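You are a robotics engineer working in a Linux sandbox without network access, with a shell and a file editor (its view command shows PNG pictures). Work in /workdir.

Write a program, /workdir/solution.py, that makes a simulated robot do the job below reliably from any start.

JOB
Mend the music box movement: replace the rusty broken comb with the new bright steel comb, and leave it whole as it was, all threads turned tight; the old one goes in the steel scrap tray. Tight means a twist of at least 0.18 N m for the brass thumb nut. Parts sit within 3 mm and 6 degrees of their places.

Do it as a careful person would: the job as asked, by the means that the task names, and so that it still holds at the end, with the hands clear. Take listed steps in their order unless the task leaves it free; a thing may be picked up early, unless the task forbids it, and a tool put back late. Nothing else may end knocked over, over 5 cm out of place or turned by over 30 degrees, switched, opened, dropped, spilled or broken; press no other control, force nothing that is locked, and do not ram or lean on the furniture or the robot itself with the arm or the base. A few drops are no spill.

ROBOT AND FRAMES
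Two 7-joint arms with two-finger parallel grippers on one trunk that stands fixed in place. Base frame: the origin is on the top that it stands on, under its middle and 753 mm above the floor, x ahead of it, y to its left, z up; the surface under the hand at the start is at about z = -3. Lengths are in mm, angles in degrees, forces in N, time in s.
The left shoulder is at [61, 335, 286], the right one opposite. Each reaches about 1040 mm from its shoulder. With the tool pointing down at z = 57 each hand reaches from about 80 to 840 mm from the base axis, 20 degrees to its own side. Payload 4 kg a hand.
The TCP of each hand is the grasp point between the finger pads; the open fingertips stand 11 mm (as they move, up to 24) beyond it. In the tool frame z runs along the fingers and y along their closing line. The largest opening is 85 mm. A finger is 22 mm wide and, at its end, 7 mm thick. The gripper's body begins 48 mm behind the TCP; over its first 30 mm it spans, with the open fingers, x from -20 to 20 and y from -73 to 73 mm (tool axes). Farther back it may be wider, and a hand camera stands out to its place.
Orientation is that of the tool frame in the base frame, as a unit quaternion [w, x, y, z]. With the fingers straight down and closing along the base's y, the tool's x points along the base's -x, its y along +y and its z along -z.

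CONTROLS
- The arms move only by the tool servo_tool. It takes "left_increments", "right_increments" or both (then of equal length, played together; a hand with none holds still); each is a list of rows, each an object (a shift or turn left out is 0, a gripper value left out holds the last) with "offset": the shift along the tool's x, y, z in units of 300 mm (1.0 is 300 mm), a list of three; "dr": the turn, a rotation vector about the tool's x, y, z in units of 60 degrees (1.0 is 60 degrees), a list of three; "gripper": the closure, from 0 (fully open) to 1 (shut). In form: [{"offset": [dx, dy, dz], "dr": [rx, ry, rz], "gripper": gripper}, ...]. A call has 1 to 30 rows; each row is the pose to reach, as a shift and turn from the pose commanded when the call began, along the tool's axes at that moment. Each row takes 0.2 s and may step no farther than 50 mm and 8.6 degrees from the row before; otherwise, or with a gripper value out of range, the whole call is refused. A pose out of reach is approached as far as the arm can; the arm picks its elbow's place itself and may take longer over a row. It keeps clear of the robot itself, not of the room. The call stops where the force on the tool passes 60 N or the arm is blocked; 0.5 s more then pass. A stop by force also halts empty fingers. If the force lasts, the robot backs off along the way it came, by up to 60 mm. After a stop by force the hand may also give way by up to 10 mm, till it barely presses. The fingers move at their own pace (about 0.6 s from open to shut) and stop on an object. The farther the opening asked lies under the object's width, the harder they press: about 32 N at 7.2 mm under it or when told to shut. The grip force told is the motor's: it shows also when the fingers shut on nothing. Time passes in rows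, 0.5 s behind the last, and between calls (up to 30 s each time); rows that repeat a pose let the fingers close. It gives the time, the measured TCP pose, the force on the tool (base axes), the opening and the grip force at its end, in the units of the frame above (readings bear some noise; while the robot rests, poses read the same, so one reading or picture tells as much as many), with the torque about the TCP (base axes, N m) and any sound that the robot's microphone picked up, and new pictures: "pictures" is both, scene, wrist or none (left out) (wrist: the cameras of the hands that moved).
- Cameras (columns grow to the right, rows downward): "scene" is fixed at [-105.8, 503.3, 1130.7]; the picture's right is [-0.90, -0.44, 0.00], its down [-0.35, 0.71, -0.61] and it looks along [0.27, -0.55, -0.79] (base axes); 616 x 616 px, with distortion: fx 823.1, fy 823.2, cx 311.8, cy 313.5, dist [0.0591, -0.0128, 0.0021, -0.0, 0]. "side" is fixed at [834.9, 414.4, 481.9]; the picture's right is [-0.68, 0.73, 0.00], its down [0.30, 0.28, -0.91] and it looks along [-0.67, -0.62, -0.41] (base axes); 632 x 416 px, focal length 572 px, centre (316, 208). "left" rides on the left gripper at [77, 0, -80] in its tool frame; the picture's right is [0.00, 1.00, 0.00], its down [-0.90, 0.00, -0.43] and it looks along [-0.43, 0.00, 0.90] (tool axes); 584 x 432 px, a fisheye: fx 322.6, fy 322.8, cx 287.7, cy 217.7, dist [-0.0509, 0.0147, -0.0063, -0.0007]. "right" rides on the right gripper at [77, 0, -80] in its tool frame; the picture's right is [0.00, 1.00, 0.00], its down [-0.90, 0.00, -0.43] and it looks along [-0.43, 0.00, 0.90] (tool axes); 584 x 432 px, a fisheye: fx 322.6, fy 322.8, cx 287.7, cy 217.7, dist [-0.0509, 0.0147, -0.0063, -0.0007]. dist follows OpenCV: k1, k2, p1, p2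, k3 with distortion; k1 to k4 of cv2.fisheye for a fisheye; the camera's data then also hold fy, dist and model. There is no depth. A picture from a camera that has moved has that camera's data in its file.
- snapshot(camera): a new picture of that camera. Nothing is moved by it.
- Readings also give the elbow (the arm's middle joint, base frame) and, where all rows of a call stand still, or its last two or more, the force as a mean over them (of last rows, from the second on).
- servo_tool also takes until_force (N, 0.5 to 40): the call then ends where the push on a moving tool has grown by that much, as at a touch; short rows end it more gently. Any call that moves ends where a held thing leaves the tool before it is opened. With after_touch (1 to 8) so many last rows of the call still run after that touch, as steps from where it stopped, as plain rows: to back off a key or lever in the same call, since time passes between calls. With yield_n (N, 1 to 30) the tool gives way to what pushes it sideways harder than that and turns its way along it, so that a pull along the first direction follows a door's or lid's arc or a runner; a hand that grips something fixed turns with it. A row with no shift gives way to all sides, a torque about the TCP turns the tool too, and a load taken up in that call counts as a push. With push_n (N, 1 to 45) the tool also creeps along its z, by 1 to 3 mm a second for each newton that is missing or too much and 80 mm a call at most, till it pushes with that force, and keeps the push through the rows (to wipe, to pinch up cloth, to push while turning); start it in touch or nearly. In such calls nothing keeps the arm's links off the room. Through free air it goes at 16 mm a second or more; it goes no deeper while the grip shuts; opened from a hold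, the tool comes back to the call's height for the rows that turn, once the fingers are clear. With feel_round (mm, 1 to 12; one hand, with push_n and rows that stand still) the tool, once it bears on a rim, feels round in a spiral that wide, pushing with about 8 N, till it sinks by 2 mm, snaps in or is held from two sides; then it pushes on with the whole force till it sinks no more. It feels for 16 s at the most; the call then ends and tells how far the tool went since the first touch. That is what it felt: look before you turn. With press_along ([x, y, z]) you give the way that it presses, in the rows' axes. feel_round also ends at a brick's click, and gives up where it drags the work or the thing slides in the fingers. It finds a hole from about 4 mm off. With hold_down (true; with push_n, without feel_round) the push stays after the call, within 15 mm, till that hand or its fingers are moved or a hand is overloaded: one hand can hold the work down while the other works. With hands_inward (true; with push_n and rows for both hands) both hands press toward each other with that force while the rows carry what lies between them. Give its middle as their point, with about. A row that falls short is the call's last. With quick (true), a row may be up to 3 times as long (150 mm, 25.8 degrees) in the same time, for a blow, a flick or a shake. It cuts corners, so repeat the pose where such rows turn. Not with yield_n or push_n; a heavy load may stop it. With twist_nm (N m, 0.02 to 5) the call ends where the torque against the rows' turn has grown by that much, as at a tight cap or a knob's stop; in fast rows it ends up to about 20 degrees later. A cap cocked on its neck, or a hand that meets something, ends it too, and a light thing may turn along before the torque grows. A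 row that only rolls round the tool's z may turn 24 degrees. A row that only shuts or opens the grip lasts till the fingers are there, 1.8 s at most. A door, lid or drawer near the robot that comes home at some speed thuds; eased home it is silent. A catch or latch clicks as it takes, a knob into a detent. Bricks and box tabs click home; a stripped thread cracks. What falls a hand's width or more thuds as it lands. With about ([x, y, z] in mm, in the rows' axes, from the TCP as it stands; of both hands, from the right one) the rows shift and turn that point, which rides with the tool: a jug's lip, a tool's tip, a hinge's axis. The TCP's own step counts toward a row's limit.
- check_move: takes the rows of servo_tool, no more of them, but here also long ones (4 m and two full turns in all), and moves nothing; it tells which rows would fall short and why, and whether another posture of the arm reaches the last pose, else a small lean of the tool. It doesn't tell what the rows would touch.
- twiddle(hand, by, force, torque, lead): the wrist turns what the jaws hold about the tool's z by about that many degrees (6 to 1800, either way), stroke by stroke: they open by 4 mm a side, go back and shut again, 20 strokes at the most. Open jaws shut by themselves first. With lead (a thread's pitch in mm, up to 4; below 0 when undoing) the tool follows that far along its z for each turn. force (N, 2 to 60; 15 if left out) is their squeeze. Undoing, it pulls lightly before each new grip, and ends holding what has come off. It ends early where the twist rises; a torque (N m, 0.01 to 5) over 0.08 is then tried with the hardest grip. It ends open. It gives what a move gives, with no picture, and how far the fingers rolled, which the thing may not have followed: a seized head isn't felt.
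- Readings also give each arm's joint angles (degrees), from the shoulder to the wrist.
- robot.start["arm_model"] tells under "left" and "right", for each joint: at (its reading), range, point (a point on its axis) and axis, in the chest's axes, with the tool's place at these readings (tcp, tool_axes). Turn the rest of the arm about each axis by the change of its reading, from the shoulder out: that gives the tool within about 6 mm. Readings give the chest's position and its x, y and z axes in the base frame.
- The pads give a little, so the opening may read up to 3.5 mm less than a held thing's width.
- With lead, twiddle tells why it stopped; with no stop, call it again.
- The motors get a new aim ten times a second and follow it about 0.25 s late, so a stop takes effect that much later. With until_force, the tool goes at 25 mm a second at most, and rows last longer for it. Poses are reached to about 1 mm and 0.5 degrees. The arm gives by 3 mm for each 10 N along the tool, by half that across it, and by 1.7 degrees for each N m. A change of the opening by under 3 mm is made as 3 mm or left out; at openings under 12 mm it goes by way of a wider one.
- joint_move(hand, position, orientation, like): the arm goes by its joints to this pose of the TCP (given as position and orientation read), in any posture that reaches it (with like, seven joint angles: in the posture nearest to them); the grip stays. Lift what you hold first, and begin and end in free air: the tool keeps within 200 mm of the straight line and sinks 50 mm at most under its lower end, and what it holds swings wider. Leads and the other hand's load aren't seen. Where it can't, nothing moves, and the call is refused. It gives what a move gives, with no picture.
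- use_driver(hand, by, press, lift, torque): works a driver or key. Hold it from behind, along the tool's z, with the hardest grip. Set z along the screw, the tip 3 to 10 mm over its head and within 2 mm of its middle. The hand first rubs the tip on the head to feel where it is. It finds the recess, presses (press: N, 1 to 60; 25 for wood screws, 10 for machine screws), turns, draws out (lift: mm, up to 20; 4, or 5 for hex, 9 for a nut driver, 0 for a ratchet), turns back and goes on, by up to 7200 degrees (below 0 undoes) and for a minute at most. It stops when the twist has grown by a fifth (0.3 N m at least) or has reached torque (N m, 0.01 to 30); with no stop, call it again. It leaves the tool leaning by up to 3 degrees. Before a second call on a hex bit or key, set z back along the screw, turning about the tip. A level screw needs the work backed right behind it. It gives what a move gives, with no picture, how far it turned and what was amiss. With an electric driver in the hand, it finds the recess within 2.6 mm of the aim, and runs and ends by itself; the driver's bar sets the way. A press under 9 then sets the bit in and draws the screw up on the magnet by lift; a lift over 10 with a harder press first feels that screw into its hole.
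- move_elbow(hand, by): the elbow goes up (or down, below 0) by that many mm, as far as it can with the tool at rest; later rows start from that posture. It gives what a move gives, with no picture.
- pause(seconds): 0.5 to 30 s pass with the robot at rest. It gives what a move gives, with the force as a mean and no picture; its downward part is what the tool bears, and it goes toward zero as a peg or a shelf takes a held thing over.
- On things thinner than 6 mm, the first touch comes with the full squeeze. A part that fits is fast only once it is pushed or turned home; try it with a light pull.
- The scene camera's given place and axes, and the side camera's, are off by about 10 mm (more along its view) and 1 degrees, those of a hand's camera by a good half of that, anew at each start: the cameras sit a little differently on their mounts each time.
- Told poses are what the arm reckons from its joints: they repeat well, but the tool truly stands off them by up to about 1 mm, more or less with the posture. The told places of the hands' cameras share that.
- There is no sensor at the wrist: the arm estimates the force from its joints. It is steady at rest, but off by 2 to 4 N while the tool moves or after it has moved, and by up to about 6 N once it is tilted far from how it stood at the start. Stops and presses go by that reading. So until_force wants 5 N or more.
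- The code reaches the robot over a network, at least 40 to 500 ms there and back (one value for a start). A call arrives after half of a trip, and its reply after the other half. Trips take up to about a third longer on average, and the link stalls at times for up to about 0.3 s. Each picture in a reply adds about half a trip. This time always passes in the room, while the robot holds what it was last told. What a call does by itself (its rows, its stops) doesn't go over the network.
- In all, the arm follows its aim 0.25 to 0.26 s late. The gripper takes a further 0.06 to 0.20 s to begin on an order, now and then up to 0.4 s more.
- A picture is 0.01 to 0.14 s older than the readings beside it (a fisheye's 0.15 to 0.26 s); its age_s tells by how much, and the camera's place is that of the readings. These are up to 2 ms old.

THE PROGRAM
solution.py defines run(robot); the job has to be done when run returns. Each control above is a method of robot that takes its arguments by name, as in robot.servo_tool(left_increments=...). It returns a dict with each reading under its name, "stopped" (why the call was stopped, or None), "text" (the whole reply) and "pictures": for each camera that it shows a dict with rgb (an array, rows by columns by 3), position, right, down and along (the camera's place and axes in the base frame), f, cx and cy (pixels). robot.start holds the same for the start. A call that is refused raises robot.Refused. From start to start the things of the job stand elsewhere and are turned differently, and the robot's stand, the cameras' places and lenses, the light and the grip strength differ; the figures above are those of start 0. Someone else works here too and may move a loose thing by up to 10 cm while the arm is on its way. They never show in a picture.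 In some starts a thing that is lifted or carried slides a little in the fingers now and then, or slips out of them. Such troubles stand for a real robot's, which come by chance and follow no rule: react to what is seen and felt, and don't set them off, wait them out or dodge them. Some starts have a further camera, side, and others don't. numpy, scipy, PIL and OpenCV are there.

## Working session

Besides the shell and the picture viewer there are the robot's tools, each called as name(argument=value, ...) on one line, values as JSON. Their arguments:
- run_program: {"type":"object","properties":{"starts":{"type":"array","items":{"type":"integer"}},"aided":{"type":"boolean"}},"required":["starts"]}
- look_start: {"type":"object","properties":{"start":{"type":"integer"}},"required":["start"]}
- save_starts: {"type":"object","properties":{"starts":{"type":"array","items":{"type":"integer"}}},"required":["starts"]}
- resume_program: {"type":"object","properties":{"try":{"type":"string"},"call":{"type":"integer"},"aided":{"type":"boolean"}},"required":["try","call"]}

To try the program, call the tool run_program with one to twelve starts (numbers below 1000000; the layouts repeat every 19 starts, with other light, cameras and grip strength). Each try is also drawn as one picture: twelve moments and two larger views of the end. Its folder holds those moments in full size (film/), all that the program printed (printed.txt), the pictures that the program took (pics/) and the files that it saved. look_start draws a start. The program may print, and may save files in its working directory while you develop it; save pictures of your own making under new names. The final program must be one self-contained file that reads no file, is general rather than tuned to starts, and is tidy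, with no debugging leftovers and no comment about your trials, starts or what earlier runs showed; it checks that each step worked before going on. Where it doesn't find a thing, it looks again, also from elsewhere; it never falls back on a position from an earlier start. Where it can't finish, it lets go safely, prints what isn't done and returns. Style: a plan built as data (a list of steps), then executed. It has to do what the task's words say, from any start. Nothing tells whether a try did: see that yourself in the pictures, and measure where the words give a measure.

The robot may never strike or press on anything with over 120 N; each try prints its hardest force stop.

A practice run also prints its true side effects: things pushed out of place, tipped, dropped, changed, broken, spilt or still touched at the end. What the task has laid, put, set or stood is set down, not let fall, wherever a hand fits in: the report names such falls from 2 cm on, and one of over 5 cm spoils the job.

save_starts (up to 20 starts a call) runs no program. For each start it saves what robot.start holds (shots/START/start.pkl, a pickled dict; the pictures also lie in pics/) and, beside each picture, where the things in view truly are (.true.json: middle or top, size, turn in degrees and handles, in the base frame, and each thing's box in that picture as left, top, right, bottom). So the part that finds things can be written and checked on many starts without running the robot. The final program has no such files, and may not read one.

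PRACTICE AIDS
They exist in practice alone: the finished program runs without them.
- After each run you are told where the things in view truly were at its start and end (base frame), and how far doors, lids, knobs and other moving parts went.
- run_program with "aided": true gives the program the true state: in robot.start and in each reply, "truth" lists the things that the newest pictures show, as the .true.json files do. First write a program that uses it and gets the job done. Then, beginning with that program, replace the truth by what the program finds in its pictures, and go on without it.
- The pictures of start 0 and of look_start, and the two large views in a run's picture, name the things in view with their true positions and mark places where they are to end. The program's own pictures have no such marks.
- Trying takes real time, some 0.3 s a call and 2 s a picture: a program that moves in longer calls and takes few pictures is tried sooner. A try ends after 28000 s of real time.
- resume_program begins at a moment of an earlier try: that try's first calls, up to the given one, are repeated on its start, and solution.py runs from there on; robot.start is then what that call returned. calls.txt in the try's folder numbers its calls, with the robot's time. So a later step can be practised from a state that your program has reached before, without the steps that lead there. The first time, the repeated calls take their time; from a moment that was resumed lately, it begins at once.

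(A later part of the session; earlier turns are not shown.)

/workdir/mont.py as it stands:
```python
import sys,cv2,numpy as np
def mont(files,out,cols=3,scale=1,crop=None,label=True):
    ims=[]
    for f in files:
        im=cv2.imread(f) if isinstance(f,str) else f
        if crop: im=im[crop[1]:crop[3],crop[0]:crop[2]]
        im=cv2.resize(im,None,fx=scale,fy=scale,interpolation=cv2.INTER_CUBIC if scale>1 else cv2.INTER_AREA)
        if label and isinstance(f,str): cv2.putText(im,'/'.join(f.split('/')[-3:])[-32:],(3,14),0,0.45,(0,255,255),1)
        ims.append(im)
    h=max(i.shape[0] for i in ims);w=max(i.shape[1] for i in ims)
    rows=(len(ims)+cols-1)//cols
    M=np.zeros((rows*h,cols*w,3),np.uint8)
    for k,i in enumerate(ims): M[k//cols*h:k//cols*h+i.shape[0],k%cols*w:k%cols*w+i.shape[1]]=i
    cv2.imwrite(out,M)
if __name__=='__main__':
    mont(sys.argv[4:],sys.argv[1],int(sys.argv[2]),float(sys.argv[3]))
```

```bash
cd /workdir && cat src/c_see.py dev.py
```

```text
# ---------------------------------------------------------------- pictures

def sample(image, pixels):
    """The image's values at (column, row) places of any shape; 0 outside."""
    flat = pixels.reshape(-1, 1, 2).astype(np.float32)
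    values = [cv2.remap(image, flat[k:k + 30000], None, cv2.INTER_LINEAR)
              for k in range(0, len(flat), 30000)]
    return np.concatenate(values or [np.zeros(0)]).reshape(pixels.shape[:-1] + image.shape[2:])


def edge_field(tone, blur):
    """Per pixel, how clearly an edge runs there, as a vector at twice the angle of its normal."""
    gx, gy = (cv2.Sobel(tone, -1, *order, scale=1 / 8) for order in ((1, 0), (0, 1)))
    xx, xy, yy = (cv2.GaussianBlur(g.sum(2), (0, 0), blur) for g in (gx * gx, gx * gy, gy * gy))
    return np.dstack([xx - yy, 2 * xy]) / (xx + yy + 0.04 ** 2)[..., None]


def doubled(normals):
    x, y = normals[..., 0], normals[..., 1]
    return np.stack([x * x - y * y, 2 * x * y], -1)


def dark_spots(grey):
    """The round dark spots on even ground in a picture: rows of column, row."""
    sizes, layers = np.array((1.5, 2.2, 3.2, 4.6)), []
    for size in sizes:
        smooth = cv2.GaussianBlur(grey, (0, 0), size)
        xx, xy, yy = (cv2.Sobel(smooth, -1, *order, scale=size ** 2 / 4)
                      for order in ((2, 0), (1, 1), (0, 2)))
        layers.append((xx + yy) / 2 - np.hypot((xx - yy) / 2, xy))
    depth = cv2.GaussianBlur(np.max(layers, 0), (0, 0), 1)
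    peaks = (depth == cv2.dilate(depth, np.ones((7, 7)))) & (depth > 0.03)
    spots = np.argwhere(peaks)[:, ::-1].astype(float)
    for step in np.eye(2):
        before, here, after = (sample(depth, spots + k * step) for k in (-1, 0, 1))
        spots += np.outer(np.clip((after - before) / (4 * here - 2 * (before + after) + 1e-9), -1, 1), step)
    radii = 2 * sizes[np.argmax(layers, 0)[peaks]] + 1
    ring = sample(grey, spots[:, None] + radii[:, None, None] * disc(1, (0, 0), sides=12).corners[:, :2])
    rise = ring - sample(grey, spots)[:, None]
    return spots[rise.min(1) > np.maximum(0.15, 0.45 * rise.max(1))]


class Mount:
    """How a hand camera truly sits against the place that the robot tells."""

    def __init__(self):
        self.pose = np.eye(4)


class View:
    """A picture of a hand camera."""

    def __init__(self, picture, mount, hand):
        self.mount, self.hand = mount, hand
        self.told = np.eye(4)
        self.told[:3] = np.transpose([picture[k] for k in ("right", "down", "along", "position")])
        self.focal = np.array([picture["f"], picture["fy"]])
        self.centre = np.array([picture["cx"], picture["cy"]])
        self.angles = np.linspace(0, 1.4, 400)
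        self.radii = self.angles * np.polyval([*picture["dist"][::-1], 1], self.angles ** 2)
        self.rgb = cv2.GaussianBlur(np.float32(picture["rgb"]), (0, 0), 0.7)
        self.tone = np.log(self.rgb + 40)
        self.field = edge_field(self.tone, 1.0)
        self.spots = dark_spots(np.log(self.rgb.max(2) + 20))
        free = np.ones(self.rgb.shape[:2], np.uint8)
        free[tuple(np.clip(self.spots[:, ::-1].round(), 0, np.array(free.shape) - 1).astype(int).T)] = 0
        self.near_spot = np.exp(-(cv2.distanceTransform(free, cv2.DIST_L2, 3) / 3) ** 2)

    @property
    def pose(self):
        return self.told @ self.mount.pose

    @property
    def eye(self):
        return self.pose[:3, 3]

    def project(self, points):
        local = placed(inv(self.pose), points)
        angle = np.arctan2(norm(local[..., :2], axis=-1, keepdims=True), local[..., 2:])
        return self.centre + self.focal * unit(local[..., :2]) * np.interp(angle, self.angles, self.radii)

    def rays(self, pixels):
        flat = (pixels - self.centre) / self.focal
        angle = np.interp(norm(flat, axis=1, keepdims=True), self.radii, self.angles)
        return turned(self.pose, np.c_[unit(flat) * np.sin(angle), np.cos(angle)])

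    def frames(self, pixels):
        inside = (pixels > 4) & (pixels < np.array(self.rgb.shape[1::-1]) - 5)
        return inside.all(-1) & (norm((pixels - self.centre) / self.focal, axis=-1) < 1)

    def sees(self, points, others):
        """Which points lie in the picture with neither the hand nor the other things before them."""
        hidden = [thing.hides(points, self.eye, -0.7) for thing in others]
        return self.frames(self.project(points)) & ~np.any([self.hand.hides(points, self.eye, 1), *hidden], 0)

    def outline(self, thing, poses):
        """The thing's edge points at these poses: places, pixels, normals, and which face the eye."""
        points, tangents, first, second = thing.edges.transpose(1, 0, 2)
        toward = placed(inv(poses), self.eye) - points
        a, b = (toward * first).sum(-1) > 0, (toward * second).sum(-1) > 0
        facing = (a ^ b) | (a & b & ((first * second).sum(-1) < 0.5))
        places = placed(poses, points)
        pixels = self.project(places)
        along = unit(self.project(places + turned(poses, tangents)) - pixels)
        return places, pixels, along[..., ::-1] * (-1, 1), facing

    def holes(self, thing, poses):
        """The places of the thing's holes at these poses, and which face the eye."""
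        points, normals = thing.holes.transpose(1, 0, 2)
        return placed(poses, points), (unit(placed(inv(poses), self.eye) - points) * normals).sum(-1) > 0.3

    def match(self, thing, others, reach):
        """Ties points of the thing to edges and spots within reach (px): point, pixel, direction."""
        places, pixels, normals, facing = self.outline(thing, thing.pose)
        seen = facing & self.sees(places, [thing, *others])
        steps = np.arange(-reach - 1, reach + 1.01, 0.25)
        across = sample(self.rgb, pixels[:, None] + steps[:, None] * normals[:, None])
        change = across[:, :-8] - across[:, 8:]
        slope = thing.contrast * change[..., 1] if thing.contrast else norm(change, axis=2)
        best = slope.argmax(1)
        seen &= (slope.max(1) > 10) & (best > 0) & (best < slope.shape[1] - 1)
        ties = list(zip(thing.edges[seen, 0], (pixels + normals * steps[best + 4, None])[seen], normals[seen]))
        places, facing = self.holes(thing, thing.pose)
        for k in np.flatnonzero(facing & self.sees(places, others)) if len(self.spots) else ():
            apart = norm(self.spots - self.project(places[k]), axis=1)
            if apart.min() < reach + 1:
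                ties += [(thing.holes[k, 0], self.spots[apart.argmin()], way) for way in np.eye(2)] * 8
        return [np.array(column) for column in zip(*ties)]


FLAT = (30, 30, 0, 0, 0, 20)        # how far a pose may give: shifts (mm), turns (degrees)
UPRIGHT = (30, 30, 30, 0, 0, 20)
FREE = (10, 10, 10, 10, 10, 10)
MOUNTED = (6, 6, 10, 0.6, 0.6, 0.6)


def fit(thing, views, others, give, reaches, mount=None):
    """Adjusts the thing's pose, and the camera's mount if given, to the pictures."""
    bodies = [thing, mount] if mount else [thing]
    scale = np.array([give, MOUNTED][:len(bodies)], float)
    starts = [body.pose for body in bodies]
    x = np.zeros(scale.size)

    def misses(x):
        for body, start, (shift, turn) in zip(bodies, starts, (x * scale.ravel()).reshape(-1, 2, 3)):
            body.pose = start @ pose(shift, turn)
        return np.concatenate([((view.project(placed(thing.pose, points)) - pixels) * ways).sum(1)
                               for view, points, pixels, ways in ties] or [np.zeros(0)])

    for reach in reaches:
        ties = [(view, *tie) for view in views for tie in [view.match(thing, others, reach)] if tie]
        for _ in range(3):
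            miss = misses(x)
            slopes = np.transpose([(misses(x + d) - miss) / 1e-3 for d in np.eye(len(x)) * 1e-3])
            weighted = slopes.T / (1 + (miss / (0.3 * reach)) ** 2)
            x = x - np.linalg.solve(weighted @ slopes + np.eye(len(x)), weighted @ miss + x)
        misses(x)


def likeness(thing, poses, views, others=None):
    """How well the pictures bear out the thing at each pose, from about 0 to 1.

    With others, there is one pose, and what they or the thing itself hide does not count.
    """
    found, due = np.zeros((2, 2) + poses.shape[:-2])
    for view in views:
        places, pixels, normals, facing = view.outline(thing, poses)
        facing &= view.frames(pixels) if others is None else view.sees(places, [thing, *others])
        found[0] += ((sample(view.field, pixels) * doubled(normals)).sum(-1) * facing).sum(-1)
        due[0] += facing.sum(-1)
        places, facing = view.holes(thing, poses)
        pixels = view.project(places)
        facing &= view.frames(pixels) if others is None else view.sees(places, others)
        found[1] += (sample(view.near_spot, pixels) * facing).sum(-1)
        due[1] += facing.sum(-1)
    return (found[0] + 6 * found[1]) / np.maximum(due[0] + 6 * due[1], 20)


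BRASS, RED, GREY = (0.17, 0.85), (0.45, -0.05), (0, 0)     # tones of red over green, green over blue


def sweep(thing, colour, view, floor, board=None):
    """Sets a large upright thing where its rim and colour best fit the picture, seen as from above."""
    cell, half = 2.0, 240
    grid = (np.indices((2 * half, 2 * half))[::-1].transpose(1, 2, 0) - half) * cell + view.eye[:2]
    places = np.dstack([grid, np.full(grid.shape[:2], floor + thing.edges[0, 0, 2])])
    tone = sample(view.tone, view.project(places))
    tinted = np.exp(-(norm(tone[..., :2] - tone[..., 1:] - np.float32(colour), axis=2) / 0.3) ** 2)
    layers = np.dstack([edge_field(tone, 1.3), tinted])
    allowed = abs(placed(inv(board.pose), places)[..., 0]) < 110 if board else 1
    size = int(norm(thing.edges[:, 0, :2], axis=1).max() / cell) + 5
    tries = []
    for yaw in np.arange(-90, 90, 180 / size):
        points, _, _, outward = turned(about_z(yaw), thing.edges).transpose(1, 0, 2)
        on, within, without = (tuple(((points + step * outward)[:, 1::-1] / cell + size).round().astype(int).T)
                               for step in (0, -6, 6))
        stamp = np.zeros((2 * size + 1, 2 * size + 1, 3), np.float32)
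        stamp[..., :2][on] = doubled(outward)
        stamp[..., 2][within], stamp[..., 2][without] = 2, -2
        score = allowed * sum(cv2.filter2D(layers[..., k], -1, stamp[..., k]) for k in range(3))
        tries.append((score.max(), yaw, *grid.reshape(-1, 2)[score.argmax()]))
    _, yaw, x, y = max(tries)
    thing.pose = pose((x, y, floor), (0, 0, yaw))


def find_holes(views, floor):
    """The places where dark spots of two pictures meet, at the height of things on the bench."""
    found = [np.zeros((0, 3))]
    for one, two in combinations(views, 2):
        a, b, apart = one.rays(one.spots), two.rays(two.spots), two.eye - one.eye
        cos = a @ b.T
        near = ((a @ apart)[:, None] - cos * (b @ apart)) / (1 - cos ** 2 + 1e-9)
        p = one.eye + near[..., None] * a[:, None]
        q = two.eye + (near * cos - b @ apart)[..., None] * b
        meet = (norm(p - q, axis=2) < 1.5) & (cos < 0.99) & (abs(p[..., 2] - floor - 42) < 50) & (near < 330)
        found.append((p + q)[meet] / 2)
    return np.vstack(found)


def poses_on_holes(part, holes):
    """Every pose that puts the holes of one of the part's faces on holes that were found."""
    if part.round:
        turns = [about_z(yaw) @ about_y(tilt) for tilt in range(0, 181, 15)
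                 for yaw in np.arange(0, 360, 15 / max(np.sin(np.radians(tilt)), 0.01))]
        frames = [pose(hole) for hole in holes]
    else:
        turns = [about_y(roll) for roll in range(0, 360, 8)]
        frames = []
        for i, k in np.argwhere(abs(norm(holes[:, None] - holes, axis=2) - 2 * DOWEL_Y) < 1.5):
            middle, y = (holes[i] + holes[k]) / 2, unit(holes[i] - holes[k])
            known = any(norm(F[:3, 3] - middle) < 1 and F[:3, 1] @ y > 0.997 for F in frames)
            if not known and norm(holes - middle, axis=1).min() < 1.5:
                x = unit(np.cross(y, (0, 0, 1)))
                frames.append(pose(middle))
                frames[-1][:3, :3] = np.c_[x, y, np.cross(x, y)]
    on_face = np.array([turn @ pose((0, 0, -z)) for turn in turns for z in (0, part.height)])
    on_face = on_face[on_face[:, 2, 2] * np.resize((-1, 1), len(on_face)) > -0.2]
    return (np.reshape(frames, (-1, 1, 4, 4)) @ on_face).reshape(-1, 4, 4)


def colour_fits(part, views, others):
    """Whether the faces round the part's holes are as warm or cool in colour as they should be."""
    ring = np.array([(x, y, 0) for x in (-4.5, 4.5) for y in (-4.5, 4.5)])
    colours = [np.zeros((0, 3))]
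    for view in views:
        holes = part.holes[view.holes(part, part.pose)[1], 0]
        places = placed(part.pose, (holes[:, None] + ring).reshape(-1, 3))
        colours.append(sample(view.rgb, view.project(places[view.sees(places, others)])))
    red, _, blue = np.vstack(colours).T
    warmth = ((red - blue) / (red + blue + 1))[blue < 170]
    return len(warmth) < 3 or part.warmth[0] <= np.median(warmth) <= part.warmth[1]


def best_fit(part, poses, views, others, give=FREE):
    """Fits the part from the likeliest of the poses; gives the best likeness and its pose."""
    if not len(poses):
        return 0, None
    poses, before, fits = np.array(poses), part.pose, [(0, None)]
    rough = np.concatenate([likeness(part, poses[k:k + 500], views) for k in range(0, len(poses), 500)])
    while len(fits) < 9 and rough.max() > -1:
        part.pose = poses[rough.argmax()]
        rough[(norm((poses - part.pose)[:, :3, 3], axis=1) < 4) & (norm((poses - part.pose)[:, :3, :3], axis=(1, 2)) < 0.6)] = -1
        fit(part, views, others, give, (4, 2.5, 1.5))
        fits.append((likeness(part, part.pose, views, others) * colour_fits(part, views, others), part.pose))
    part.pose = before
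    return max(fits, key=lambda f: f[0])

# scratch helpers for offline work on recorded pictures
import glob,pickle,numpy as np,cv2
from mont import mont
np.set_printoptions(suppress=True,precision=2,linewidth=200)
exec(''.join(open(f).read() for f in sorted(glob.glob('/workdir/src/*.py'))))
NAMES={'nut':'brass thumb nut','bar':'black clamp bar','old comb':'rusty broken comb','new comb':'bright steel comb','movement':'music box movement','tray':'steel scrap tray','board':'red project board'}
def load(f,mounts):
    d=pickle.load(open(f,'rb')); T=np.eye(4); T[:3,:3]=d['R']; T[:3,3]=d['p']
    v=View(d['pic'],mounts[d.get('side','right')],make_hand(d.get('w',85),T)); v.tr={t['name']:t for t in d['truth'] if 'centre' in t}; v.tool=T; v.f=f; return v
def truepose(v,name):
    t=v.tr[NAMES[name]]; off={'nut':(0,0,-7.5),'bar':(0,0,-4.5),'movement':(-30,0,-37),'tray':(0,0,-9),'board':(0,0,4)}.get(name,(-13.5,0,-5.5))
    return pose(t['centre'],(0,0,t['yaw']+90))@pose(off)
def err(T,T0): return np.r_[(T-T0)[:3,3],turn_of(inv(T0)@T)].round(1)
def draw(v,things,others=(),k=2,crop=None):
    im=cv2.resize(np.uint8(v.rgb[:,:,::-1]),None,fx=k,fy=k,interpolation=cv2.INTER_CUBIC); pt=lambda u:tuple(((u+.5)*k-.5).round().astype(int).tolist())
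    for t in things:
        pl,px,n,f=v.outline(t,t.pose); f&=v.sees(pl,[t]+[o for o in others if o is not t])
        for u in px[f]: cv2.circle(im,pt(u),1,(255,60,0),-1)
    for u in v.spots: cv2.drawMarker(im,pt(u),(0,255,0),0,5)
    if crop:
        c=np.clip(pt(v.project(things[0].pose[:3,3])[0]),crop,np.array(im.shape[1::-1])-crop); im=im[c[1]-crop:c[1]+crop,c[0]-crop:c[0]+crop]
    return im
RUNS=['runs/010_start2']+sorted(glob.glob('runs/011_*'))
```

```bash
cd /workdir && cat aided1.py
```

```text
import numpy as np, cv2, pickle
from scipy.spatial.transform import Rotation as Rot
np.set_printoptions(suppress=True,precision=2,linewidth=200)
LOG=open('log.txt','w')
def log(*a): print(*a,file=LOG,flush=True)
def turn(v): return Rot.from_rotvec(v,degrees=True).as_matrix()
def rotvec(R): return Rot.from_matrix(R).as_rotvec(degrees=True)
def pose(p=(0,0,0),R=np.eye(3)):
    T=np.eye(4); T[:3,:3]=R; T[:3,3]=p; return T
def Rz(a): return turn([0,0,a])
DOWN=np.diag([-1.,1,-1]); inv=np.linalg.inv; norm=np.linalg.norm
def tool(p,yaw,pitch=0): return pose(p,Rz(yaw)@DOWN@turn([0,pitch,0]))
def wrap(a,mid=0): return (a-mid+180)%360-180+mid
def split(R):
    u=R[:,2]; ax=np.cross([0,0,1],u); lean=ax/max(norm(ax),1e-9)*np.degrees(np.arccos(np.clip(u[2],-1,1)))
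    F=turn(-lean)@R
    return lean,np.degrees(np.arctan2(F[1,0],F[0,0]))
def up(T,h): return pose([0,0,h])@T
TR={}
class Arm:
    def __init__(s,robot,side):
        s.r=robot; s.side=side; s.sg=1 if side=='left' else -1; s.note(robot.start); s.aim=s.T.copy(); s.sh=np.array([60,330*s.sg])
    def note(s,r,tag=None):
        s.last=r; k=s.side; q=r[k+'_orientation']
        s.T=pose(r[k+'_position'],Rot.from_quat(q[1:]+q[:1]).as_matrix()); s.w=r[k+'_gripper_width']; s.F=np.array(r[k+'_contact_force']); s.J=np.array(r[k+'_joint angles']); s.Tq=r[k+'_ft_torque']
        for t in r.get('truth') or []:
            if 'centre' in t: TR[t['name']]=t
    def show(s,tag):
        r=s.last;e=(s.T-s.aim)[:3,3]; l,y=split(s.T[:3,:3]@DOWN)
        ex=' | '.join(l for l in r['text'].split('\n') if not l.startswith(('time_s','left_','right_','chest','left joints','right joints')))
        log('%6.1f %s %-8s'%(r['time_s'],s.side[0],tag),s.T[:3,3].round(1),'%.1f'%y,l.round(1),'e',e.round(1),'F',s.F,'Tz',s.Tq[2],'w',s.w,r[s.side+'_grip_force'],'J',s.J.round().astype(int),ex[:150])
    def mid(s,p):
        d=s.sh-p[:2]; return np.degrees(np.arctan2(d[1],d[0]))-20*s.sg
    def send(s,rows,**kw):
        s.note(s.r.servo_tool(**{s.side+'_increments':rows},**kw))
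    def move(s,T,w=None,step=40,tag='move',**kw):
        l0,y0=split(s.aim[:3,:3]@DOWN); l1,y1=split(T[:3,:3]@DOWN); p0=s.aim[:3,3].copy(); p1=T[:3,3]
        m0=s.mid(p0); y0=wrap(y0,m0); y1=wrap(y1,wrap(s.mid(p1),m0))
        n=int(max(1,np.ceil(norm(p1-p0)/step),np.ceil((abs(y1-y0)+norm(l1-l0))/8.2)))
        path=[pose(p0+(p1-p0)*f,turn(l0+(l1-l0)*f)@Rz(y0+(y1-y0)*f)@DOWN) for f in np.arange(1,n+1)/n]
        for k in range(0,n,20):
            rows=[]
            for P in path[k:k+20]:
                D=inv(s.aim)@P; rows.append({'offset':(D[:3,3]/300).tolist(),'dr':(rotvec(D[:3,:3])/60).tolist()})
                if w is not None: rows[-1]['gripper']=1-w/85
            s.send(rows,**kw); s.aim=P; s.show(tag)
            if s.last['stopped'] or norm((s.T-P)[:3,3])>6:
                s.aim=s.T.copy(); return False
        return True
    def settle(s,T):
        for i in range(3):
            e=(T-s.T)[:3,3]
            log('      off',e.round(2))
            if norm(e[:2])<0.25: return
            s.move(pose(e)@s.aim,tag='settle')
        log('      off',(T-s.T)[:3,3].round(2))
    def roll(s,a,dz=0,step=20,**kw):
        n=int(np.ceil(abs(a)/step))
        s.send([{'offset':[0,0,dz*i/n/300],'dr':[0,0,a*i/n/60]} for i in range(1,n+1)],**kw)
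        s.aim=s.aim@pose([0,0,dz],Rz(a)); 
        if s.last['stopped']: s.aim=s.aim@pose(R=Rz(rotvec((inv(s.aim)@s.T)[:3,:3])[2]))
        s.show('roll')
    def grip(s,w): s.send([{'gripper':1-w/85}]); s.show('grip')
    def posture(s,T):
        p=T[:3,3]; d=p[:2]-s.sh; b=np.degrees(np.arctan2(d[1],d[0]))
        y=wrap(split(T[:3,:3]@DOWN)[1]-s.mid(p))*-s.sg
        like=[-s.sg*b-15-0.2*y,25,-25-0.28*y,110,15,50,0.82*y]
        q=Rot.from_matrix(T[:3,:3]).as_quat()
        s.note(s.r.joint_move(hand=s.side,position=p.tolist(),orientation=[q[3],*q[:3]],like=like)); s.aim=T.copy(); s.show('posture'); log('like',np.round(like))
    def snap(s,name,cam=None):
        r=s.r.snapshot(camera=cam or s.side)
        for t in r.get('truth') or []:
            if 'centre' in t: TR[t['name']]=t
        pickle.dump({'pic':r['pictures'][cam or s.side],'truth':list(TR.values()),'p':s.T[:3,3],'R':s.T[:3,:3],'w':s.w,'side':s.side},open(name+'.pkl','wb'))
        cv2.imwrite(name+'.png',r['pictures'][cam or s.side]['rgb'][:,:,::-1]); ts(name)
def ts(tag=''):
    log('      ',tag,' '.join('%s%s/%g/%s'%(n.split()[0],[int(v) for v in t['centre']],t['yaw'],t.get('tilt')) for n,t in TR.items() if any(k in n for k in ('comb','clamp','thumb')) or n=='music box movement'))
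def run(robot):
    L=Arm(robot,'left'); R=Arm(robot,'right')
    for A in (L,R):
        p=A.T[:3,3]
        A.move(tool([p[0],p[1],max(p[2],330)],0))
        A.move(tool([330,p[1]*0.8,340],0))
    L.posture(tool([340,430,350],90))
    R.posture(tool([270,-90,290],0,12)); R.snap('sr')
    def M():
        m=TR['music box movement']; y=m['yaw']+90
        return pose([*m['centre'][:2],m['foot_top_z'][0]],Rz(y))@pose([-30,0,0])
    M0=M(); M0[:2,3]=(M0[:2,3]+TR['brass thumb nut']['centre'][:2])/2
    def views(A,n):
        s=A.sg
        A.move(M0@tool([30,0,125],0,25),w=85); A.snap(n+'0')
        A.move(M0@tool([0,0,120],90*s)); A.snap(n+'1')
        A.move(M0@tool([0,0,120],180*s)); A.snap(n+'2')
    views(R,'k')
    R.move(M0@tool([0,0,120],-235),w=38)
    R.move(M0@tool([0,0,86],-235),step=12)
    for k in range(8):
        if k: R.grip(36); R.snap('u%d'%k); R.roll(275,step=23)
        R.grip(0 if k==0 else 22); R.roll(-275,-275/360,twist_nm=0.4); ts()
    R.move(up(R.aim,3),step=2,tag='pull'); ts()
    R.move(up(R.aim,25),step=4,tag='pull'); R.snap('nut_h')
    hold={}
    spots=[M0@pose([x,y,0]) for x in (-35,30,90) for y in (125,185,245)]
    c=np.array(TR['bright steel comb']['centre'])
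    spots=[S for S in spots if norm(S[:3,3]-c)>85]
    S={'nut':spots[0],'bar':spots[-1]}
    R.move(S['nut']@tool([0,0,120],-180)); R.move(S['nut']@tool([0,0,35],-180)); R.move(S['nut']@tool([0,0,15],-180),step=1.5,until_force=6); R.grip(40); R.move(up(R.aim,35)); R.snap('nut_d'); R.move(S['nut']@tool([0,0,120],-180),w=64)
    R.move(M0@tool([0,0,110],-180)); R.snap('nonut'); G=M0@tool([0,0,73.5],-180); R.move(G,step=12); R.settle(G); R.snap('bar_pre'); R.grip(0); R.snap('bar_g')
    for h in (4,8,22): R.move(up(R.aim,h),step=3,tag='pull'); ts()
    R.snap('bar_h'); R.move(up(R.aim,15))
    R.move(S['bar']@tool([0,0,120],-180)); R.move(S['bar']@tool([0,0,32],-180)); R.move(S['bar']@tool([0,0,12],-180),step=1.5,until_force=6); R.grip(64); R.move(up(R.aim,35)); R.snap('bar_d'); R.move(S['bar']@tool([0,0,140],-180))
    R.move(tool([280,-100,230],-120)); R.move(tool([330,-400,340],-90))
    L.move(tool([300,120,300],30)); L.posture(M0@tool([30,0,220],0,10))
    views(L,'l')
    L.move(M0@tool([0,0,110],0),w=66); L.snap('nobar'); G=M0@tool([0,0,61],0); L.move(G,step=12); L.settle(G); L.grip(0); L.snap('old_g')
    for h in (4,8,8,28): L.move(up(L.aim,h),step=3,tag='pull'); ts()
    L.snap('old_h'); L.move(up(L.aim,15))
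    tr=M0@pose([10,-190,4])
    L.move(tr@tool([-13,0,120],0)); L.snap('tray_h'); L.move(tr@tool([-13,0,32],0)); L.move(tr@tool([-13,0,10],0),step=1.5,until_force=6); L.grip(60); L.move(up(L.aim,40)); L.snap('old_d'); L.move(up(L.aim,80))
    views(L,'e'); L.move(M0@tool([0,0,100],90,-30)); L.snap('e3'); L.move(M0@tool([0,0,100],0,-30)); L.snap('e4'); L.move(M0@tool([0,0,105],0)); L.snap('e5')
    L.move(tool([280,100,230],60)); L.move(tool([340,430,350],90))
    R.move(tool([300,-120,300],-90)); R.posture(M0@tool([30,0,220],-90))
    for name,key,wd,h,seat,off in (('new','bright steel comb',52,22,40,-13.5),('bar','black clamp bar',50,22.5,51,0),('nut','brass thumb nut',27,26,66,0)):
        t=TR[key]; y=t['yaw']+90 if name!='nut' else 0
        P=pose([*t['centre'][:2],M0[2,3]],Rz(y))@pose([off,0,0]); 
        flip=0 if abs(wrap(y-R.mid(P[:3,3])))<90 else -180
        R.move(P@tool([0,0,120],flip),w=wd+16); R.move(P@tool([0,0,55],flip)); R.snap(name+'_p'); R.move(P@tool([0,0,h],flip),step=10); R.grip(0); R.move(P@tool([0,0,120],flip),step=20); R.snap(name+'_h1')
        R.move(M0@tool([0,0,120],flip)); R.move(M0@tool([0,0,h+74+12],flip)); R.snap(name+'_h2')
        G=M0@tool([0,0,h+74+2],flip); R.move(G); 
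        m=M(); t=TR[key]; c=(m@pose([-off,0,0]))[:2,3]-t['centre'][:2]; log('truth off',c); G=pose([*c,0])@R.T; G[:3,:3]=R.aim[:3,:3]
        R.settle(G); R.snap(name+'_h3')
        R.move(up(R.aim,seat-76-3),step=2,until_force=6,tag='insert'); R.snap(name+'_i')
        if R.T[2,3]>M0[2,3]+seat+h+3:
            R.send([{}]*3,push_n=6,feel_round=3); R.aim=R.T.copy(); R.show('feel'); ts()
            R.move(up(R.aim,M0[2,3]+seat+h-3-R.T[2,3]),step=2,until_force=6,tag='insert'); ts()
        if name!='nut': R.grip(wd+12); R.move(M0@tool([0,0,120],flip),step=20); R.snap(name+'_s')
    R.grip(36); R.move(pose(R.aim[:3,3],(M0@tool([0,0,0],35))[:3,:3]))
    for k in range(8):
        if k: R.grip(36); R.snap('t%d'%k); R.roll(-260,step=23)
        R.grip(22); R.roll(260,260/360,twist_nm=0.4); ts()
    R.grip(36); R.roll(-260,step=23); R.grip(0)
    y0=TR['music box movement']['yaw']
    for k in range(22):
        R.roll(8,step=3); ts()
        if abs(TR['music box movement']['yaw']-y0)>6: break
    R.grip(40); R.move(up(R.aim,40)); R.snap('end')
```

View /workdir/start0/pics/000_scene.png

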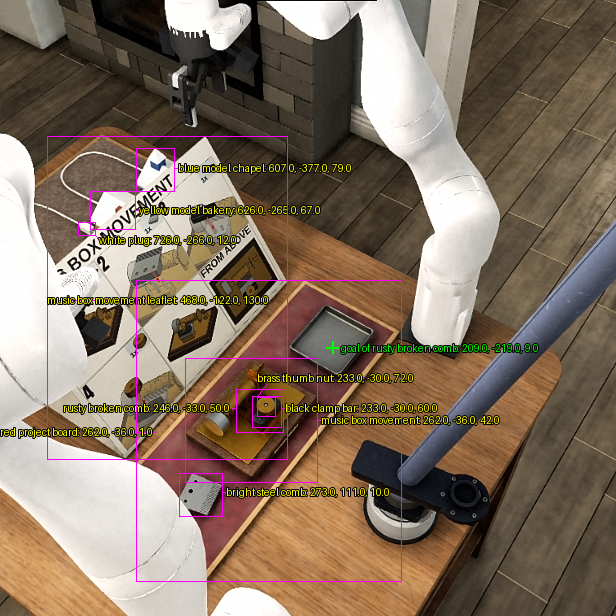

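```bash
cd /workdir && cat mont.py t2.py t4.py t5.py ev.py tab.py; ls runs; ls runs/011_start1 | head -100 | tr '\n' ' '; cat runs/011_start1/log.txt | grep -v 'stops so far' | cut -c1-170 | sed -n 1,40p
```

```text
import sys,cv2,numpy as np
def mont(files,out,cols=3,scale=1,crop=None,label=True):
    ims=[]
    for f in files:
        im=cv2.imread(f) if isinstance(f,str) else f
        if crop: im=im[crop[1]:crop[3],crop[0]:crop[2]]
        im=cv2.resize(im,None,fx=scale,fy=scale,interpolation=cv2.INTER_CUBIC if scale>1 else cv2.INTER_AREA)
        if label and isinstance(f,str): cv2.putText(im,'/'.join(f.split('/')[-3:])[-32:],(3,14),0,0.45,(0,255,255),1)
        ims.append(im)
    h=max(i.shape[0] for i in ims);w=max(i.shape[1] for i in ims)
    rows=(len(ims)+cols-1)//cols
    M=np.zeros((rows*h,cols*w,3),np.uint8)
    for k,i in enumerate(ims): M[k//cols*h:k//cols*h+i.shape[0],k%cols*w:k%cols*w+i.shape[1]]=i
    cv2.imwrite(out,M)
if __name__=='__main__':
    mont(sys.argv[4:],sys.argv[1],int(sys.argv[2]),float(sys.argv[3]))
from dev import *
from multiprocessing import Pool
def one(d):
    cv2.setNumThreads(1)
    ms={'left':Mount(),'right':Mount()}; V=lambda n:load(f'{d}/{n}.pkl',ms)
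    sr=V('sr'); m=make_movement(); b=make_board(); sweep(b,RED,sr,5); sweep(m,BRASS,sr,5,b); fit(m,[sr],[],UPRIGHT,(6,3,2)); T0=truepose(sr,'movement'); z0=err(m.pose,T0)
    vs=[sr]+[V('k%d'%i) for i in range(6 if '008' in d else 3)]
    fit(m,vs,[],UPRIGHT,(24,16,10,6,3,2),ms['right']); z1=err(m.pose,T0); l=[round(float(likeness(m,m.pose,[v],[])),2) for v in vs]
    nut=make_parts()[0]; e=nut.solids[0].rim(True,1); e[:,0,2]+=60
    tg=Thing('t',m.solids+[block((-11,38),(-26,26),(40,60))],np.vstack([m.edges,e]),m.pose,1)
    tg.pose[2,3]=sr.tr['music box movement']['foot_top_z'][0]; fit(m,vs,[],FLAT,(10,6,3,2),ms['right']); c1=err(ms['right'].pose,np.eye(4)); tg.pose=m.pose; fit(tg,vs,[],FLAT,(3,2),ms['right']); m.pose=tg.pose
    sweep(b,RED,sr,m.pose[2,3]); fit(b,[sr],[m],FLAT,(4,2)); tr=make_tray(); sweep(tr,GREY,sr,m.pose[2,3]); fit(tr,[sr],[m],FLAT,(4,2))
    print(d[9:],z0[[0,1,2,5]],z1[[0,1,2,5]],l,c1,err(ms['right'].pose,np.eye(4)))
    M0=m.pose
    if '008' not in d: vs=[V('l%d'%i) for i in range(3)]; fit(m,vs,[],FLAT,(24,16,10,6,3,2),ms['left'])
    return d,({k:v.pose for k,v in ms.items()},M0,b.pose,tr.pose)
pickle.dump(dict(Pool(2).map(one,RUNS+['runs/008_start%d'%i for i in (3,7,8,10,12)])),open('v/cal.pkl','wb'))
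from dev import *
import time
cal=pickle.load(open('v/cal.pkl','rb')); ims=[]
cases=[('011_start6','nut','l0 l1 l2 nobar e4 e5'),('011_start6','nut','e0 e1 e2 e3 e4 e5'),('011_start4','bar','l0 l1 l2'),('011_start4','nut','l0 l1 l2'),('011_start4','old comb','e0 e1 e2'),('011_start1','new comb','k0 k1 k2'),('011_start1','bar','k0 k1 k2'),('011_start1','nut','k0 k1 k2'),('011_start1','old comb','k0 k1 k2')]+[('008_start%d'%i,'new comb','c0 c1 c2') for i in (3,7,8,10,12)]+[('008_start3','bar','c0 c1 c2')]
for d,n,fs in cases:
    d='runs/'+d; ms={'left':Mount(),'right':Mount()}
    for k in ms: ms[k].pose=cal[d][0][k]
    p={p.name:p for p in make_parts()}[n]; vs=[load(f'{d}/{f}.pkl',ms) for f in fs.split()]
    m=make_movement(); m.pose=truepose(vs[0],'movement'); t0=time.time()
    H=find_holes(vs,m.pose[2,3]); Ps=poses_on_holes(p,H); s,T=best_fit(p,Ps,vs,[m]); t=vs[0].tr[NAMES[n]]
    print(d[5:],n,len(H),len(Ps),'%.1fs %.2f'%(time.time()-t0,s),end=' ')
    if T is None: print(); continue
    c=placed(T,[13.5*('comb' in n),0,p.height/2])[0]; print((c-t['centre']).round(1),'tilt %.0f/%s'%(norm(lean_of(T)),t['tilt']),'yaw %.0f'%wrap(yaw_of(T)-t['yaw']-90))
from dev import *
cal=pickle.load(open('v/cal.pkl','rb'))
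for d in RUNS[2:]:
    ms={'left':Mount(),'right':Mount()}
    for k in ms: ms[k].pose=cal[d][0][k]
    o=[]
    for n,f in (('bar','bar_p'),('new comb','new_p')):
        v=load(f'{d}/{f}.pkl',ms); p={p.name:p for p in make_parts()}[n]; T=truepose(v,n); z=cal[d][1][2,3]+p.height; r=v.rays(v.spots); L=placed(inv(T),v.eye+r*((z-v.eye[2])/r[:,2])[:,None])
        a,b=(L[norm(L[:,:2]-(0,y),axis=1).argmin()] for y in (-16,16)); o.append(norm(a-b))
    print(d,np.round(o,2))
import sys,re,glob
for f in sys.argv[1:]:
    L=open(f+'/log.txt').read().split('\n'); print('==',f)
    for i,l in enumerate(L):
        m=re.search(r'J \[[^\]]*\] (.+)',l)
        if m and 'as much as' not in l and 'changed by' not in l:
            nxt=next((x for x in L[i:] if 'music[' in x),'')
            print(' '.join(l.split()[:3]),re.search(r'\[[^\]]*\]',l).group(0),re.search(r' w \S+',l).group(0),m.group(1).replace('the right tool went since the first touch','').replace('(right hand)','')[:70], '=>'+re.sub(r'\s+',' ',nxt).replace(', ',',') if 'left the' in l or 'passed' in l else '')
import json,pickle,glob,sys
for s in (map(int,sys.argv[1:]) if len(sys.argv)>1 else range(19)):
    d=pickle.load(open(f'shots/{s}/start.pkl','rb'))
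    T={}
    for f in glob.glob(f'shots/{s}/pics/*.true.json'):
        for t in json.load(open(f))['things']: T[t['name']]=t
    print('==',s,'L',d['left_position'],d['left_orientation'],'R',d['right_position'],list(d['pictures']),'scene',d['pictures']['scene']['position'],d['pictures']['scene']['rgb'].shape,d['pictures']['scene']['f'], 'hand',d['pictures']['left']['rgb'].shape,d['pictures']['left']['f'],d['pictures']['left'].get('model'),d['chest position'])
    for n,t in T.items():
        if any(k in n for k in ('comb','music','clamp','thumb','scrap','project')):
            print('   ',n,t.get('centre',t.get('top')),t['size'],t['yaw'],t.get('tilt'),t.get('foot_top_z'))
    print('    others:',[(n,t.get('centre',t.get('top'))) for n,t in T.items() if not any(k in n for k in ('comb','music','clamp','thumb','scrap','project'))])
002_start0
003_start0
004_start0
005_start0
006_start0
007_start0
008_start10
008_start12
008_start17
008_start3
008_start7
008_start8
009_start0
009_start1
009_start11
009_start16
009_start2
009_start4
009_start6
009_start9
010_start2
011_start0
011_start1
011_start11
011_start14
011_start16
011_start4
011_start6
011_start9
bar_d.pkl bar_d.png bar_g.pkl bar_g.png bar_h.pkl bar_h.png bar_h1.pkl bar_h1.png bar_h2.pkl bar_h2.png bar_h3.pkl bar_h3.png bar_i.pkl bar_i.png bar_p.pkl bar_p.png bar_pre.pkl bar_pre.png bar_s.pkl bar_s.png calls.txt e0.pkl e0.png e1.pkl e1.png e2.pkl e2.png e3.pkl e3.png e4.pkl e4.png e5.pkl e5.png end.pkl end.png film film.png k0.pkl k0.png k1.pkl k1.png k2.pkl k2.png l0.pkl l0.png l1.pkl l1.png l2.pkl l2.png log.txt new_h1.pkl new_h1.png new_h2.pkl new_h2.png new_h3.pkl new_h3.png new_i.pkl new_i.png new_p.pkl new_p.png new_s.pkl new_s.png nobar.pkl nobar.png nonut.pkl nonut.png nut_d.pkl nut_d.png nut_h.pkl nut_h.png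 nut_h1.pkl nut_h1.png nut_h2.pkl nut_h2.png nut_h3.pkl nut_h3.png nut_i.pkl nut_i.png nut_p.pkl nut_p.png old_d.pkl old_d.png old_g.pkl old_g.png old_h.pkl old_h.png pics printed.txt solution.py sr.pkl sr.png t1.pkl t1.png t2.pkl t2.png t3.pkl t3.png t4.pkl t4.png t5.pkl    0.9 l move     [367.8  80.8 354.4] 0.0 [ 0.  -0.1  0. ] e [0.  0.  0.1] F [0. 0. 0.] Tz -0.03 w 85.2 0.1 J [ 26  12 -16  84   3  84 138] 
   2.1 l move     [329.7  64.6 340.1] -0.1 [-0.  -0.2  0. ] e [-0.3 -0.   0.1] F [ 0.8 -0.8  0.1] Tz -0.04 w 85.2 0.1 J [ 29  10 -18  90   3  80 132] 
   3.4 r move     [ 462.  -286.5  330.8] -0.1 [ 0.1 -0.1  0. ] e [-0.3  0.   0.8] F [ 0.5 -1.  -0.6] Tz -0.01 w 85.2 0.1 J [-42  38 -88  86  38  92 136] 
   5.2 r move     [ 330.  -229.2  340.2] -0.1 [-0.1 -0.2  0. ] e [0.  0.  0.2] F [ 1.4  0.2 -2.9] Tz 0.07 w 85.2 0.0 J [ -56   26 -107  102   25   86  126] 
   9.1 l posture  [340.1 430.2 349.8] 90.1 [-0.3 -0.2  0. ] e [ 0.1  0.2 -0.2] F [ 0.8 -0.9  0.1] Tz -0.14 w 85.2 0.0 J [-21  -2  -1 100   0  81 110] 
like [-53.  25. -50. 110.  15.  50.  74.]
  12.2 r posture  [269.7 -89.9 289.9] 0.2 [-0.  11.8  0. ] e [-0.3  0.1 -0.1] F [ 1.6 -0.2  0.1] Tz -0.12 w 85.2 0.0 J [ -9  21 -68  99  10  79 119] 
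like [ 12.  25. -56. 110.  15.  50.  91.]
       sr music[261, -45, 42]/-97/0 bright[191, 127, 10]/104/0 black[231, -42, 60]/-97/0 brass[231, -42, 72]/-97/0 rusty[245, -43, 50]/-97/0
  14.6 r move     [260.3 -45.1 130. ] -6.9 [ 3.  25.2 -0. ] e [-0.6  0.2  0. ] F [-0.9 -0.7  0.6] Tz -0.19 w 85.2 0.1 J [  4  45 -55 106  15  59 110] 
       k0 music[261, -45, 42]/-97/0 bright[191, 127, 10]/104/0 black[231, -42, 60]/-97/0 brass[231, -42, 72]/-97/0 rusty[245, -43, 50]/-97/0
  19.1 r move     [231.7 -42.1 125.1] -96.9 [-0.1  0.2  0. ] e [ 0.6 -0.4  0.1] F [ 1.1 -1.1 -0.9] Tz -0.1 w 85.2 0.0 J [ 42  21 -21 122  12  39  12] 
       k1 music[261, -45, 42]/-97/0 bright[191, 127, 10]/104/0 black[231, -42, 60]/-97/0 brass[231, -42, 72]/-97/0 rusty[245, -43, 50]/-97/0
  22.7 r move     [231.8 -41.7 125. ] 173.2 [ 0.1  0.2 -0. ] e [ 0.7 -0.   0. ] F [ 1.1 -1.   0.5] Tz 0.02 w 85.2 0.0 J [ 60  20   2 122  -2  38 -64] 
       k2 music[261, -45, 42]/-97/0 bright[191, 127, 10]/104/0 black[231, -42, 60]/-97/0 brass[231, -42, 72]/-97/0 rusty[245, -43, 50]/-97/0
  25.4 r move     [231.4 -41.7 124.9] 117.9 [-0.1 -0.1  0. ] e [ 0.3 -0.  -0.1] F [-0.8 -0.6 -2.1] Tz 0.02 w 37.6 0.0 J [  72   20   16  123   -9   38 -112] 
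  26.8 r move     [231.2 -42.   90.5] 118.0 [-0.1 -0.1  0. ] e [ 0.1 -0.3 -0.5] F [ 1.4 -0.6 -0.4] Tz 0.1 w 37.6 0.1 J [  70   24   14  125  -11   32 -110] 
  28.2 r grip     [231.1 -42.   90.9] 118.0 [-0.1 -0.1  0. ] e [-0.  -0.3 -0.1] F [1.6 0.  0.4] Tz 0.09 w 26.4 31.9 J [  70   24   14  125  -11   32 -110] 
  34.7 r roll     [230.9 -42.1  91.6] 33.2 [ 0.2 -0.2  0. ] e [-0.2 -0.4 -0.2] F [-1.2 -4.2 -1.2] Tz -0.14 w 26.4 32.1 J [ 12  49 -74 123  60  58  92] 
        music[261, -45, 42]/-96/0 bright[191, 127, 10]/104/0 black[231, -42, 60]/-96/0 brass[231, -42, 73]/179/0 rusty[245, -43, 50]/-96/0
  36.1 r grip     [231.3 -41.6  91.9] 33.2 [ 0.2 -0.2  0. ] e [0.2 0.1 0.1] F [-1.2 -1.1  0.7] Tz -0.19 w 36.0 0.1 J [ 12  49 -74 123  60  58  93] 
       u1 music[261, -45, 42]/-96/0 bright[191, 127, 10]/104/0 black[231, -42, 60]/-96/0 brass[231, -42, 73]/179/0 rusty[245, -43, 50]/-96/0
  40.9 r roll     [231.2 -41.   91.9] 117.7 [ 0.1 -0.3  0. ] e [0.1 0.7 0.1] F [-0.2  0.7 -2.1] Tz -0.04 w 36.0 0.0 J [108  43  74 126 -54  54 -64] 
  42.5 r grip     [230.7 -41.5  91.6] 118.0 [-0.1 -0.1  0. ] e [-0.4  0.2 -0.2] F [-1.1 -1.7 -0.4] Tz -0.06 w 25.9 18.2 J [108  43  74 126 -54  54 -63] 
  46.8 r roll     [231.7 -42.1  91.7] 33.0 [ 0.1 -0.2  0. ] e [ 0.6 -0.4 -0.8] F [-0.7 -3.4 -1.8] Tz -0.15 w 24.8 17.8 J [ 12  51 -75 123  61  59  91] 
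        music[262, -45, 42]/-96/0 bright[191, 127, 10]/104/0 black[232, -42, 60]/-96/0 brass[232, -42, 73]/100/0 rusty[246, -43, 50]/-96/0
  48.0 r grip     [231.1 -41.2  93. ] 33.1 [-0.1 -0.1  0. ] e [-0.   0.5  0.5] F [ 0.7 -1.3 -0.5] Tz -0.02 w 36.4 0.1 J [ 12  51 -75 123  60  60  92] 
       u2 music[262, -45, 42]/-96/0 bright[191, 127, 10]/104/0 black[232, -42, 60]/-96/0 brass[232, -42, 73]/100/0 rusty[246, -43, 50]/-96/0
  52.7 r roll     [231.6 -41.3  93.2] 117.7 [ 0.  -0.2  0. ] e [0.5 0.4 0.7] F [ 1.9 -0.3 -0.8] Tz 0.03 w 36.4 0.1 J [108  43  75 126 -54  55 -63] 
  54.1 r grip     [231.4 -41.4  92.8] 118.0 [ 0.  -0.2  0. ] e [0.3 0.3 0.3] F [ 0.8 -1.8 -0.8] Tz 0.07 w 25.6 18.6 J [108  43  75 126 -54  55 -63] 
  58.9 r roll     [230.9 -42.5  92.8] 33.2 [ 0.  -0.1  0. ] e [-0.2 -0.8 -0.5] F [-1.8 -4.1  0.1] Tz -0.04 w 24.8 18.5 J [ 11  53 -78 123  62  63  89] 
        music[261, -45, 42]/-96/0 bright[191, 127, 10]/104/0 black[231, -42, 60]/-96/0 brass[231, -42, 74]/11/0 rusty[245, -44, 50]/-96/0
  61.2 r grip     [231.  -42.3  92.9] 33.7 [ 0.  -0.1  0. ] e [-0.1 -0.6 -0.4] F [ 0.1  0.2 -0.9] Tz 0.03 w 36.0 0.1 J [ 11  53 -78 123  62  63  90] 
       u3 music[261, -45, 42]/-96/0 bright[191, 127, 10]/104/0 black[231, -42, 60]/-96/0 brass[231, -42, 74]/11/0 rusty[245, -44, 50]/-96/0
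  66.0 r roll     [231.5 -40.9  93.8] 117.7 [ 0.2 -0.1  0. ] e [0.4 0.8 0.5] F [-0.5  0.7 -2.1] Tz -0.09 w 36.0 0.0 J [109  45  77 126 -56  57 -61] 
  67.2 r grip     [230.8 -41.7  93.4] 118.2 [ 0.1  0.1 -0. ] e [-0.3 -0.   0.1] F [-0.4 -0.6 -1.7] Tz -0.11 w 25.6 18.5 J [109  45  77 126 -55  57 -61] 
  71.4 r roll     [231.3 -42.2  93.6] 33.4 [ 0.  -0.1  0. ] e [ 0.2 -0.5 -0.5] F [-1.5 -2.8 -1.6] Tz -0.07 w 24.8 19.0 J [ 11  52 -78 123  62  62  90] 
        music[261, -45, 42]/-95/0 bright[191, 127, 10]/104/0 black[231, -43, 60]/-95/0 brass[231, -43, 75]/-79/0 rusty[245, -44, 50]/-95/0
  72.8 r grip     [231.2 -41.3  94.1] 33.0 [ 0.  -0.1  0. ] e [0.1 0.4 0. ] F [ 0.   0.3 -2.1] Tz -0.1 w 36.4 0.1 J [ 11  52 -78 123  62  62  90] 
       u4 music[261, -45, 42]/-95/0 bright[191, 127, 10]/104/0 black[231, -43, 60]/-95/0 brass[231, -42, 75]/-79/0 rusty[245, -44, 50]/-95/0
```

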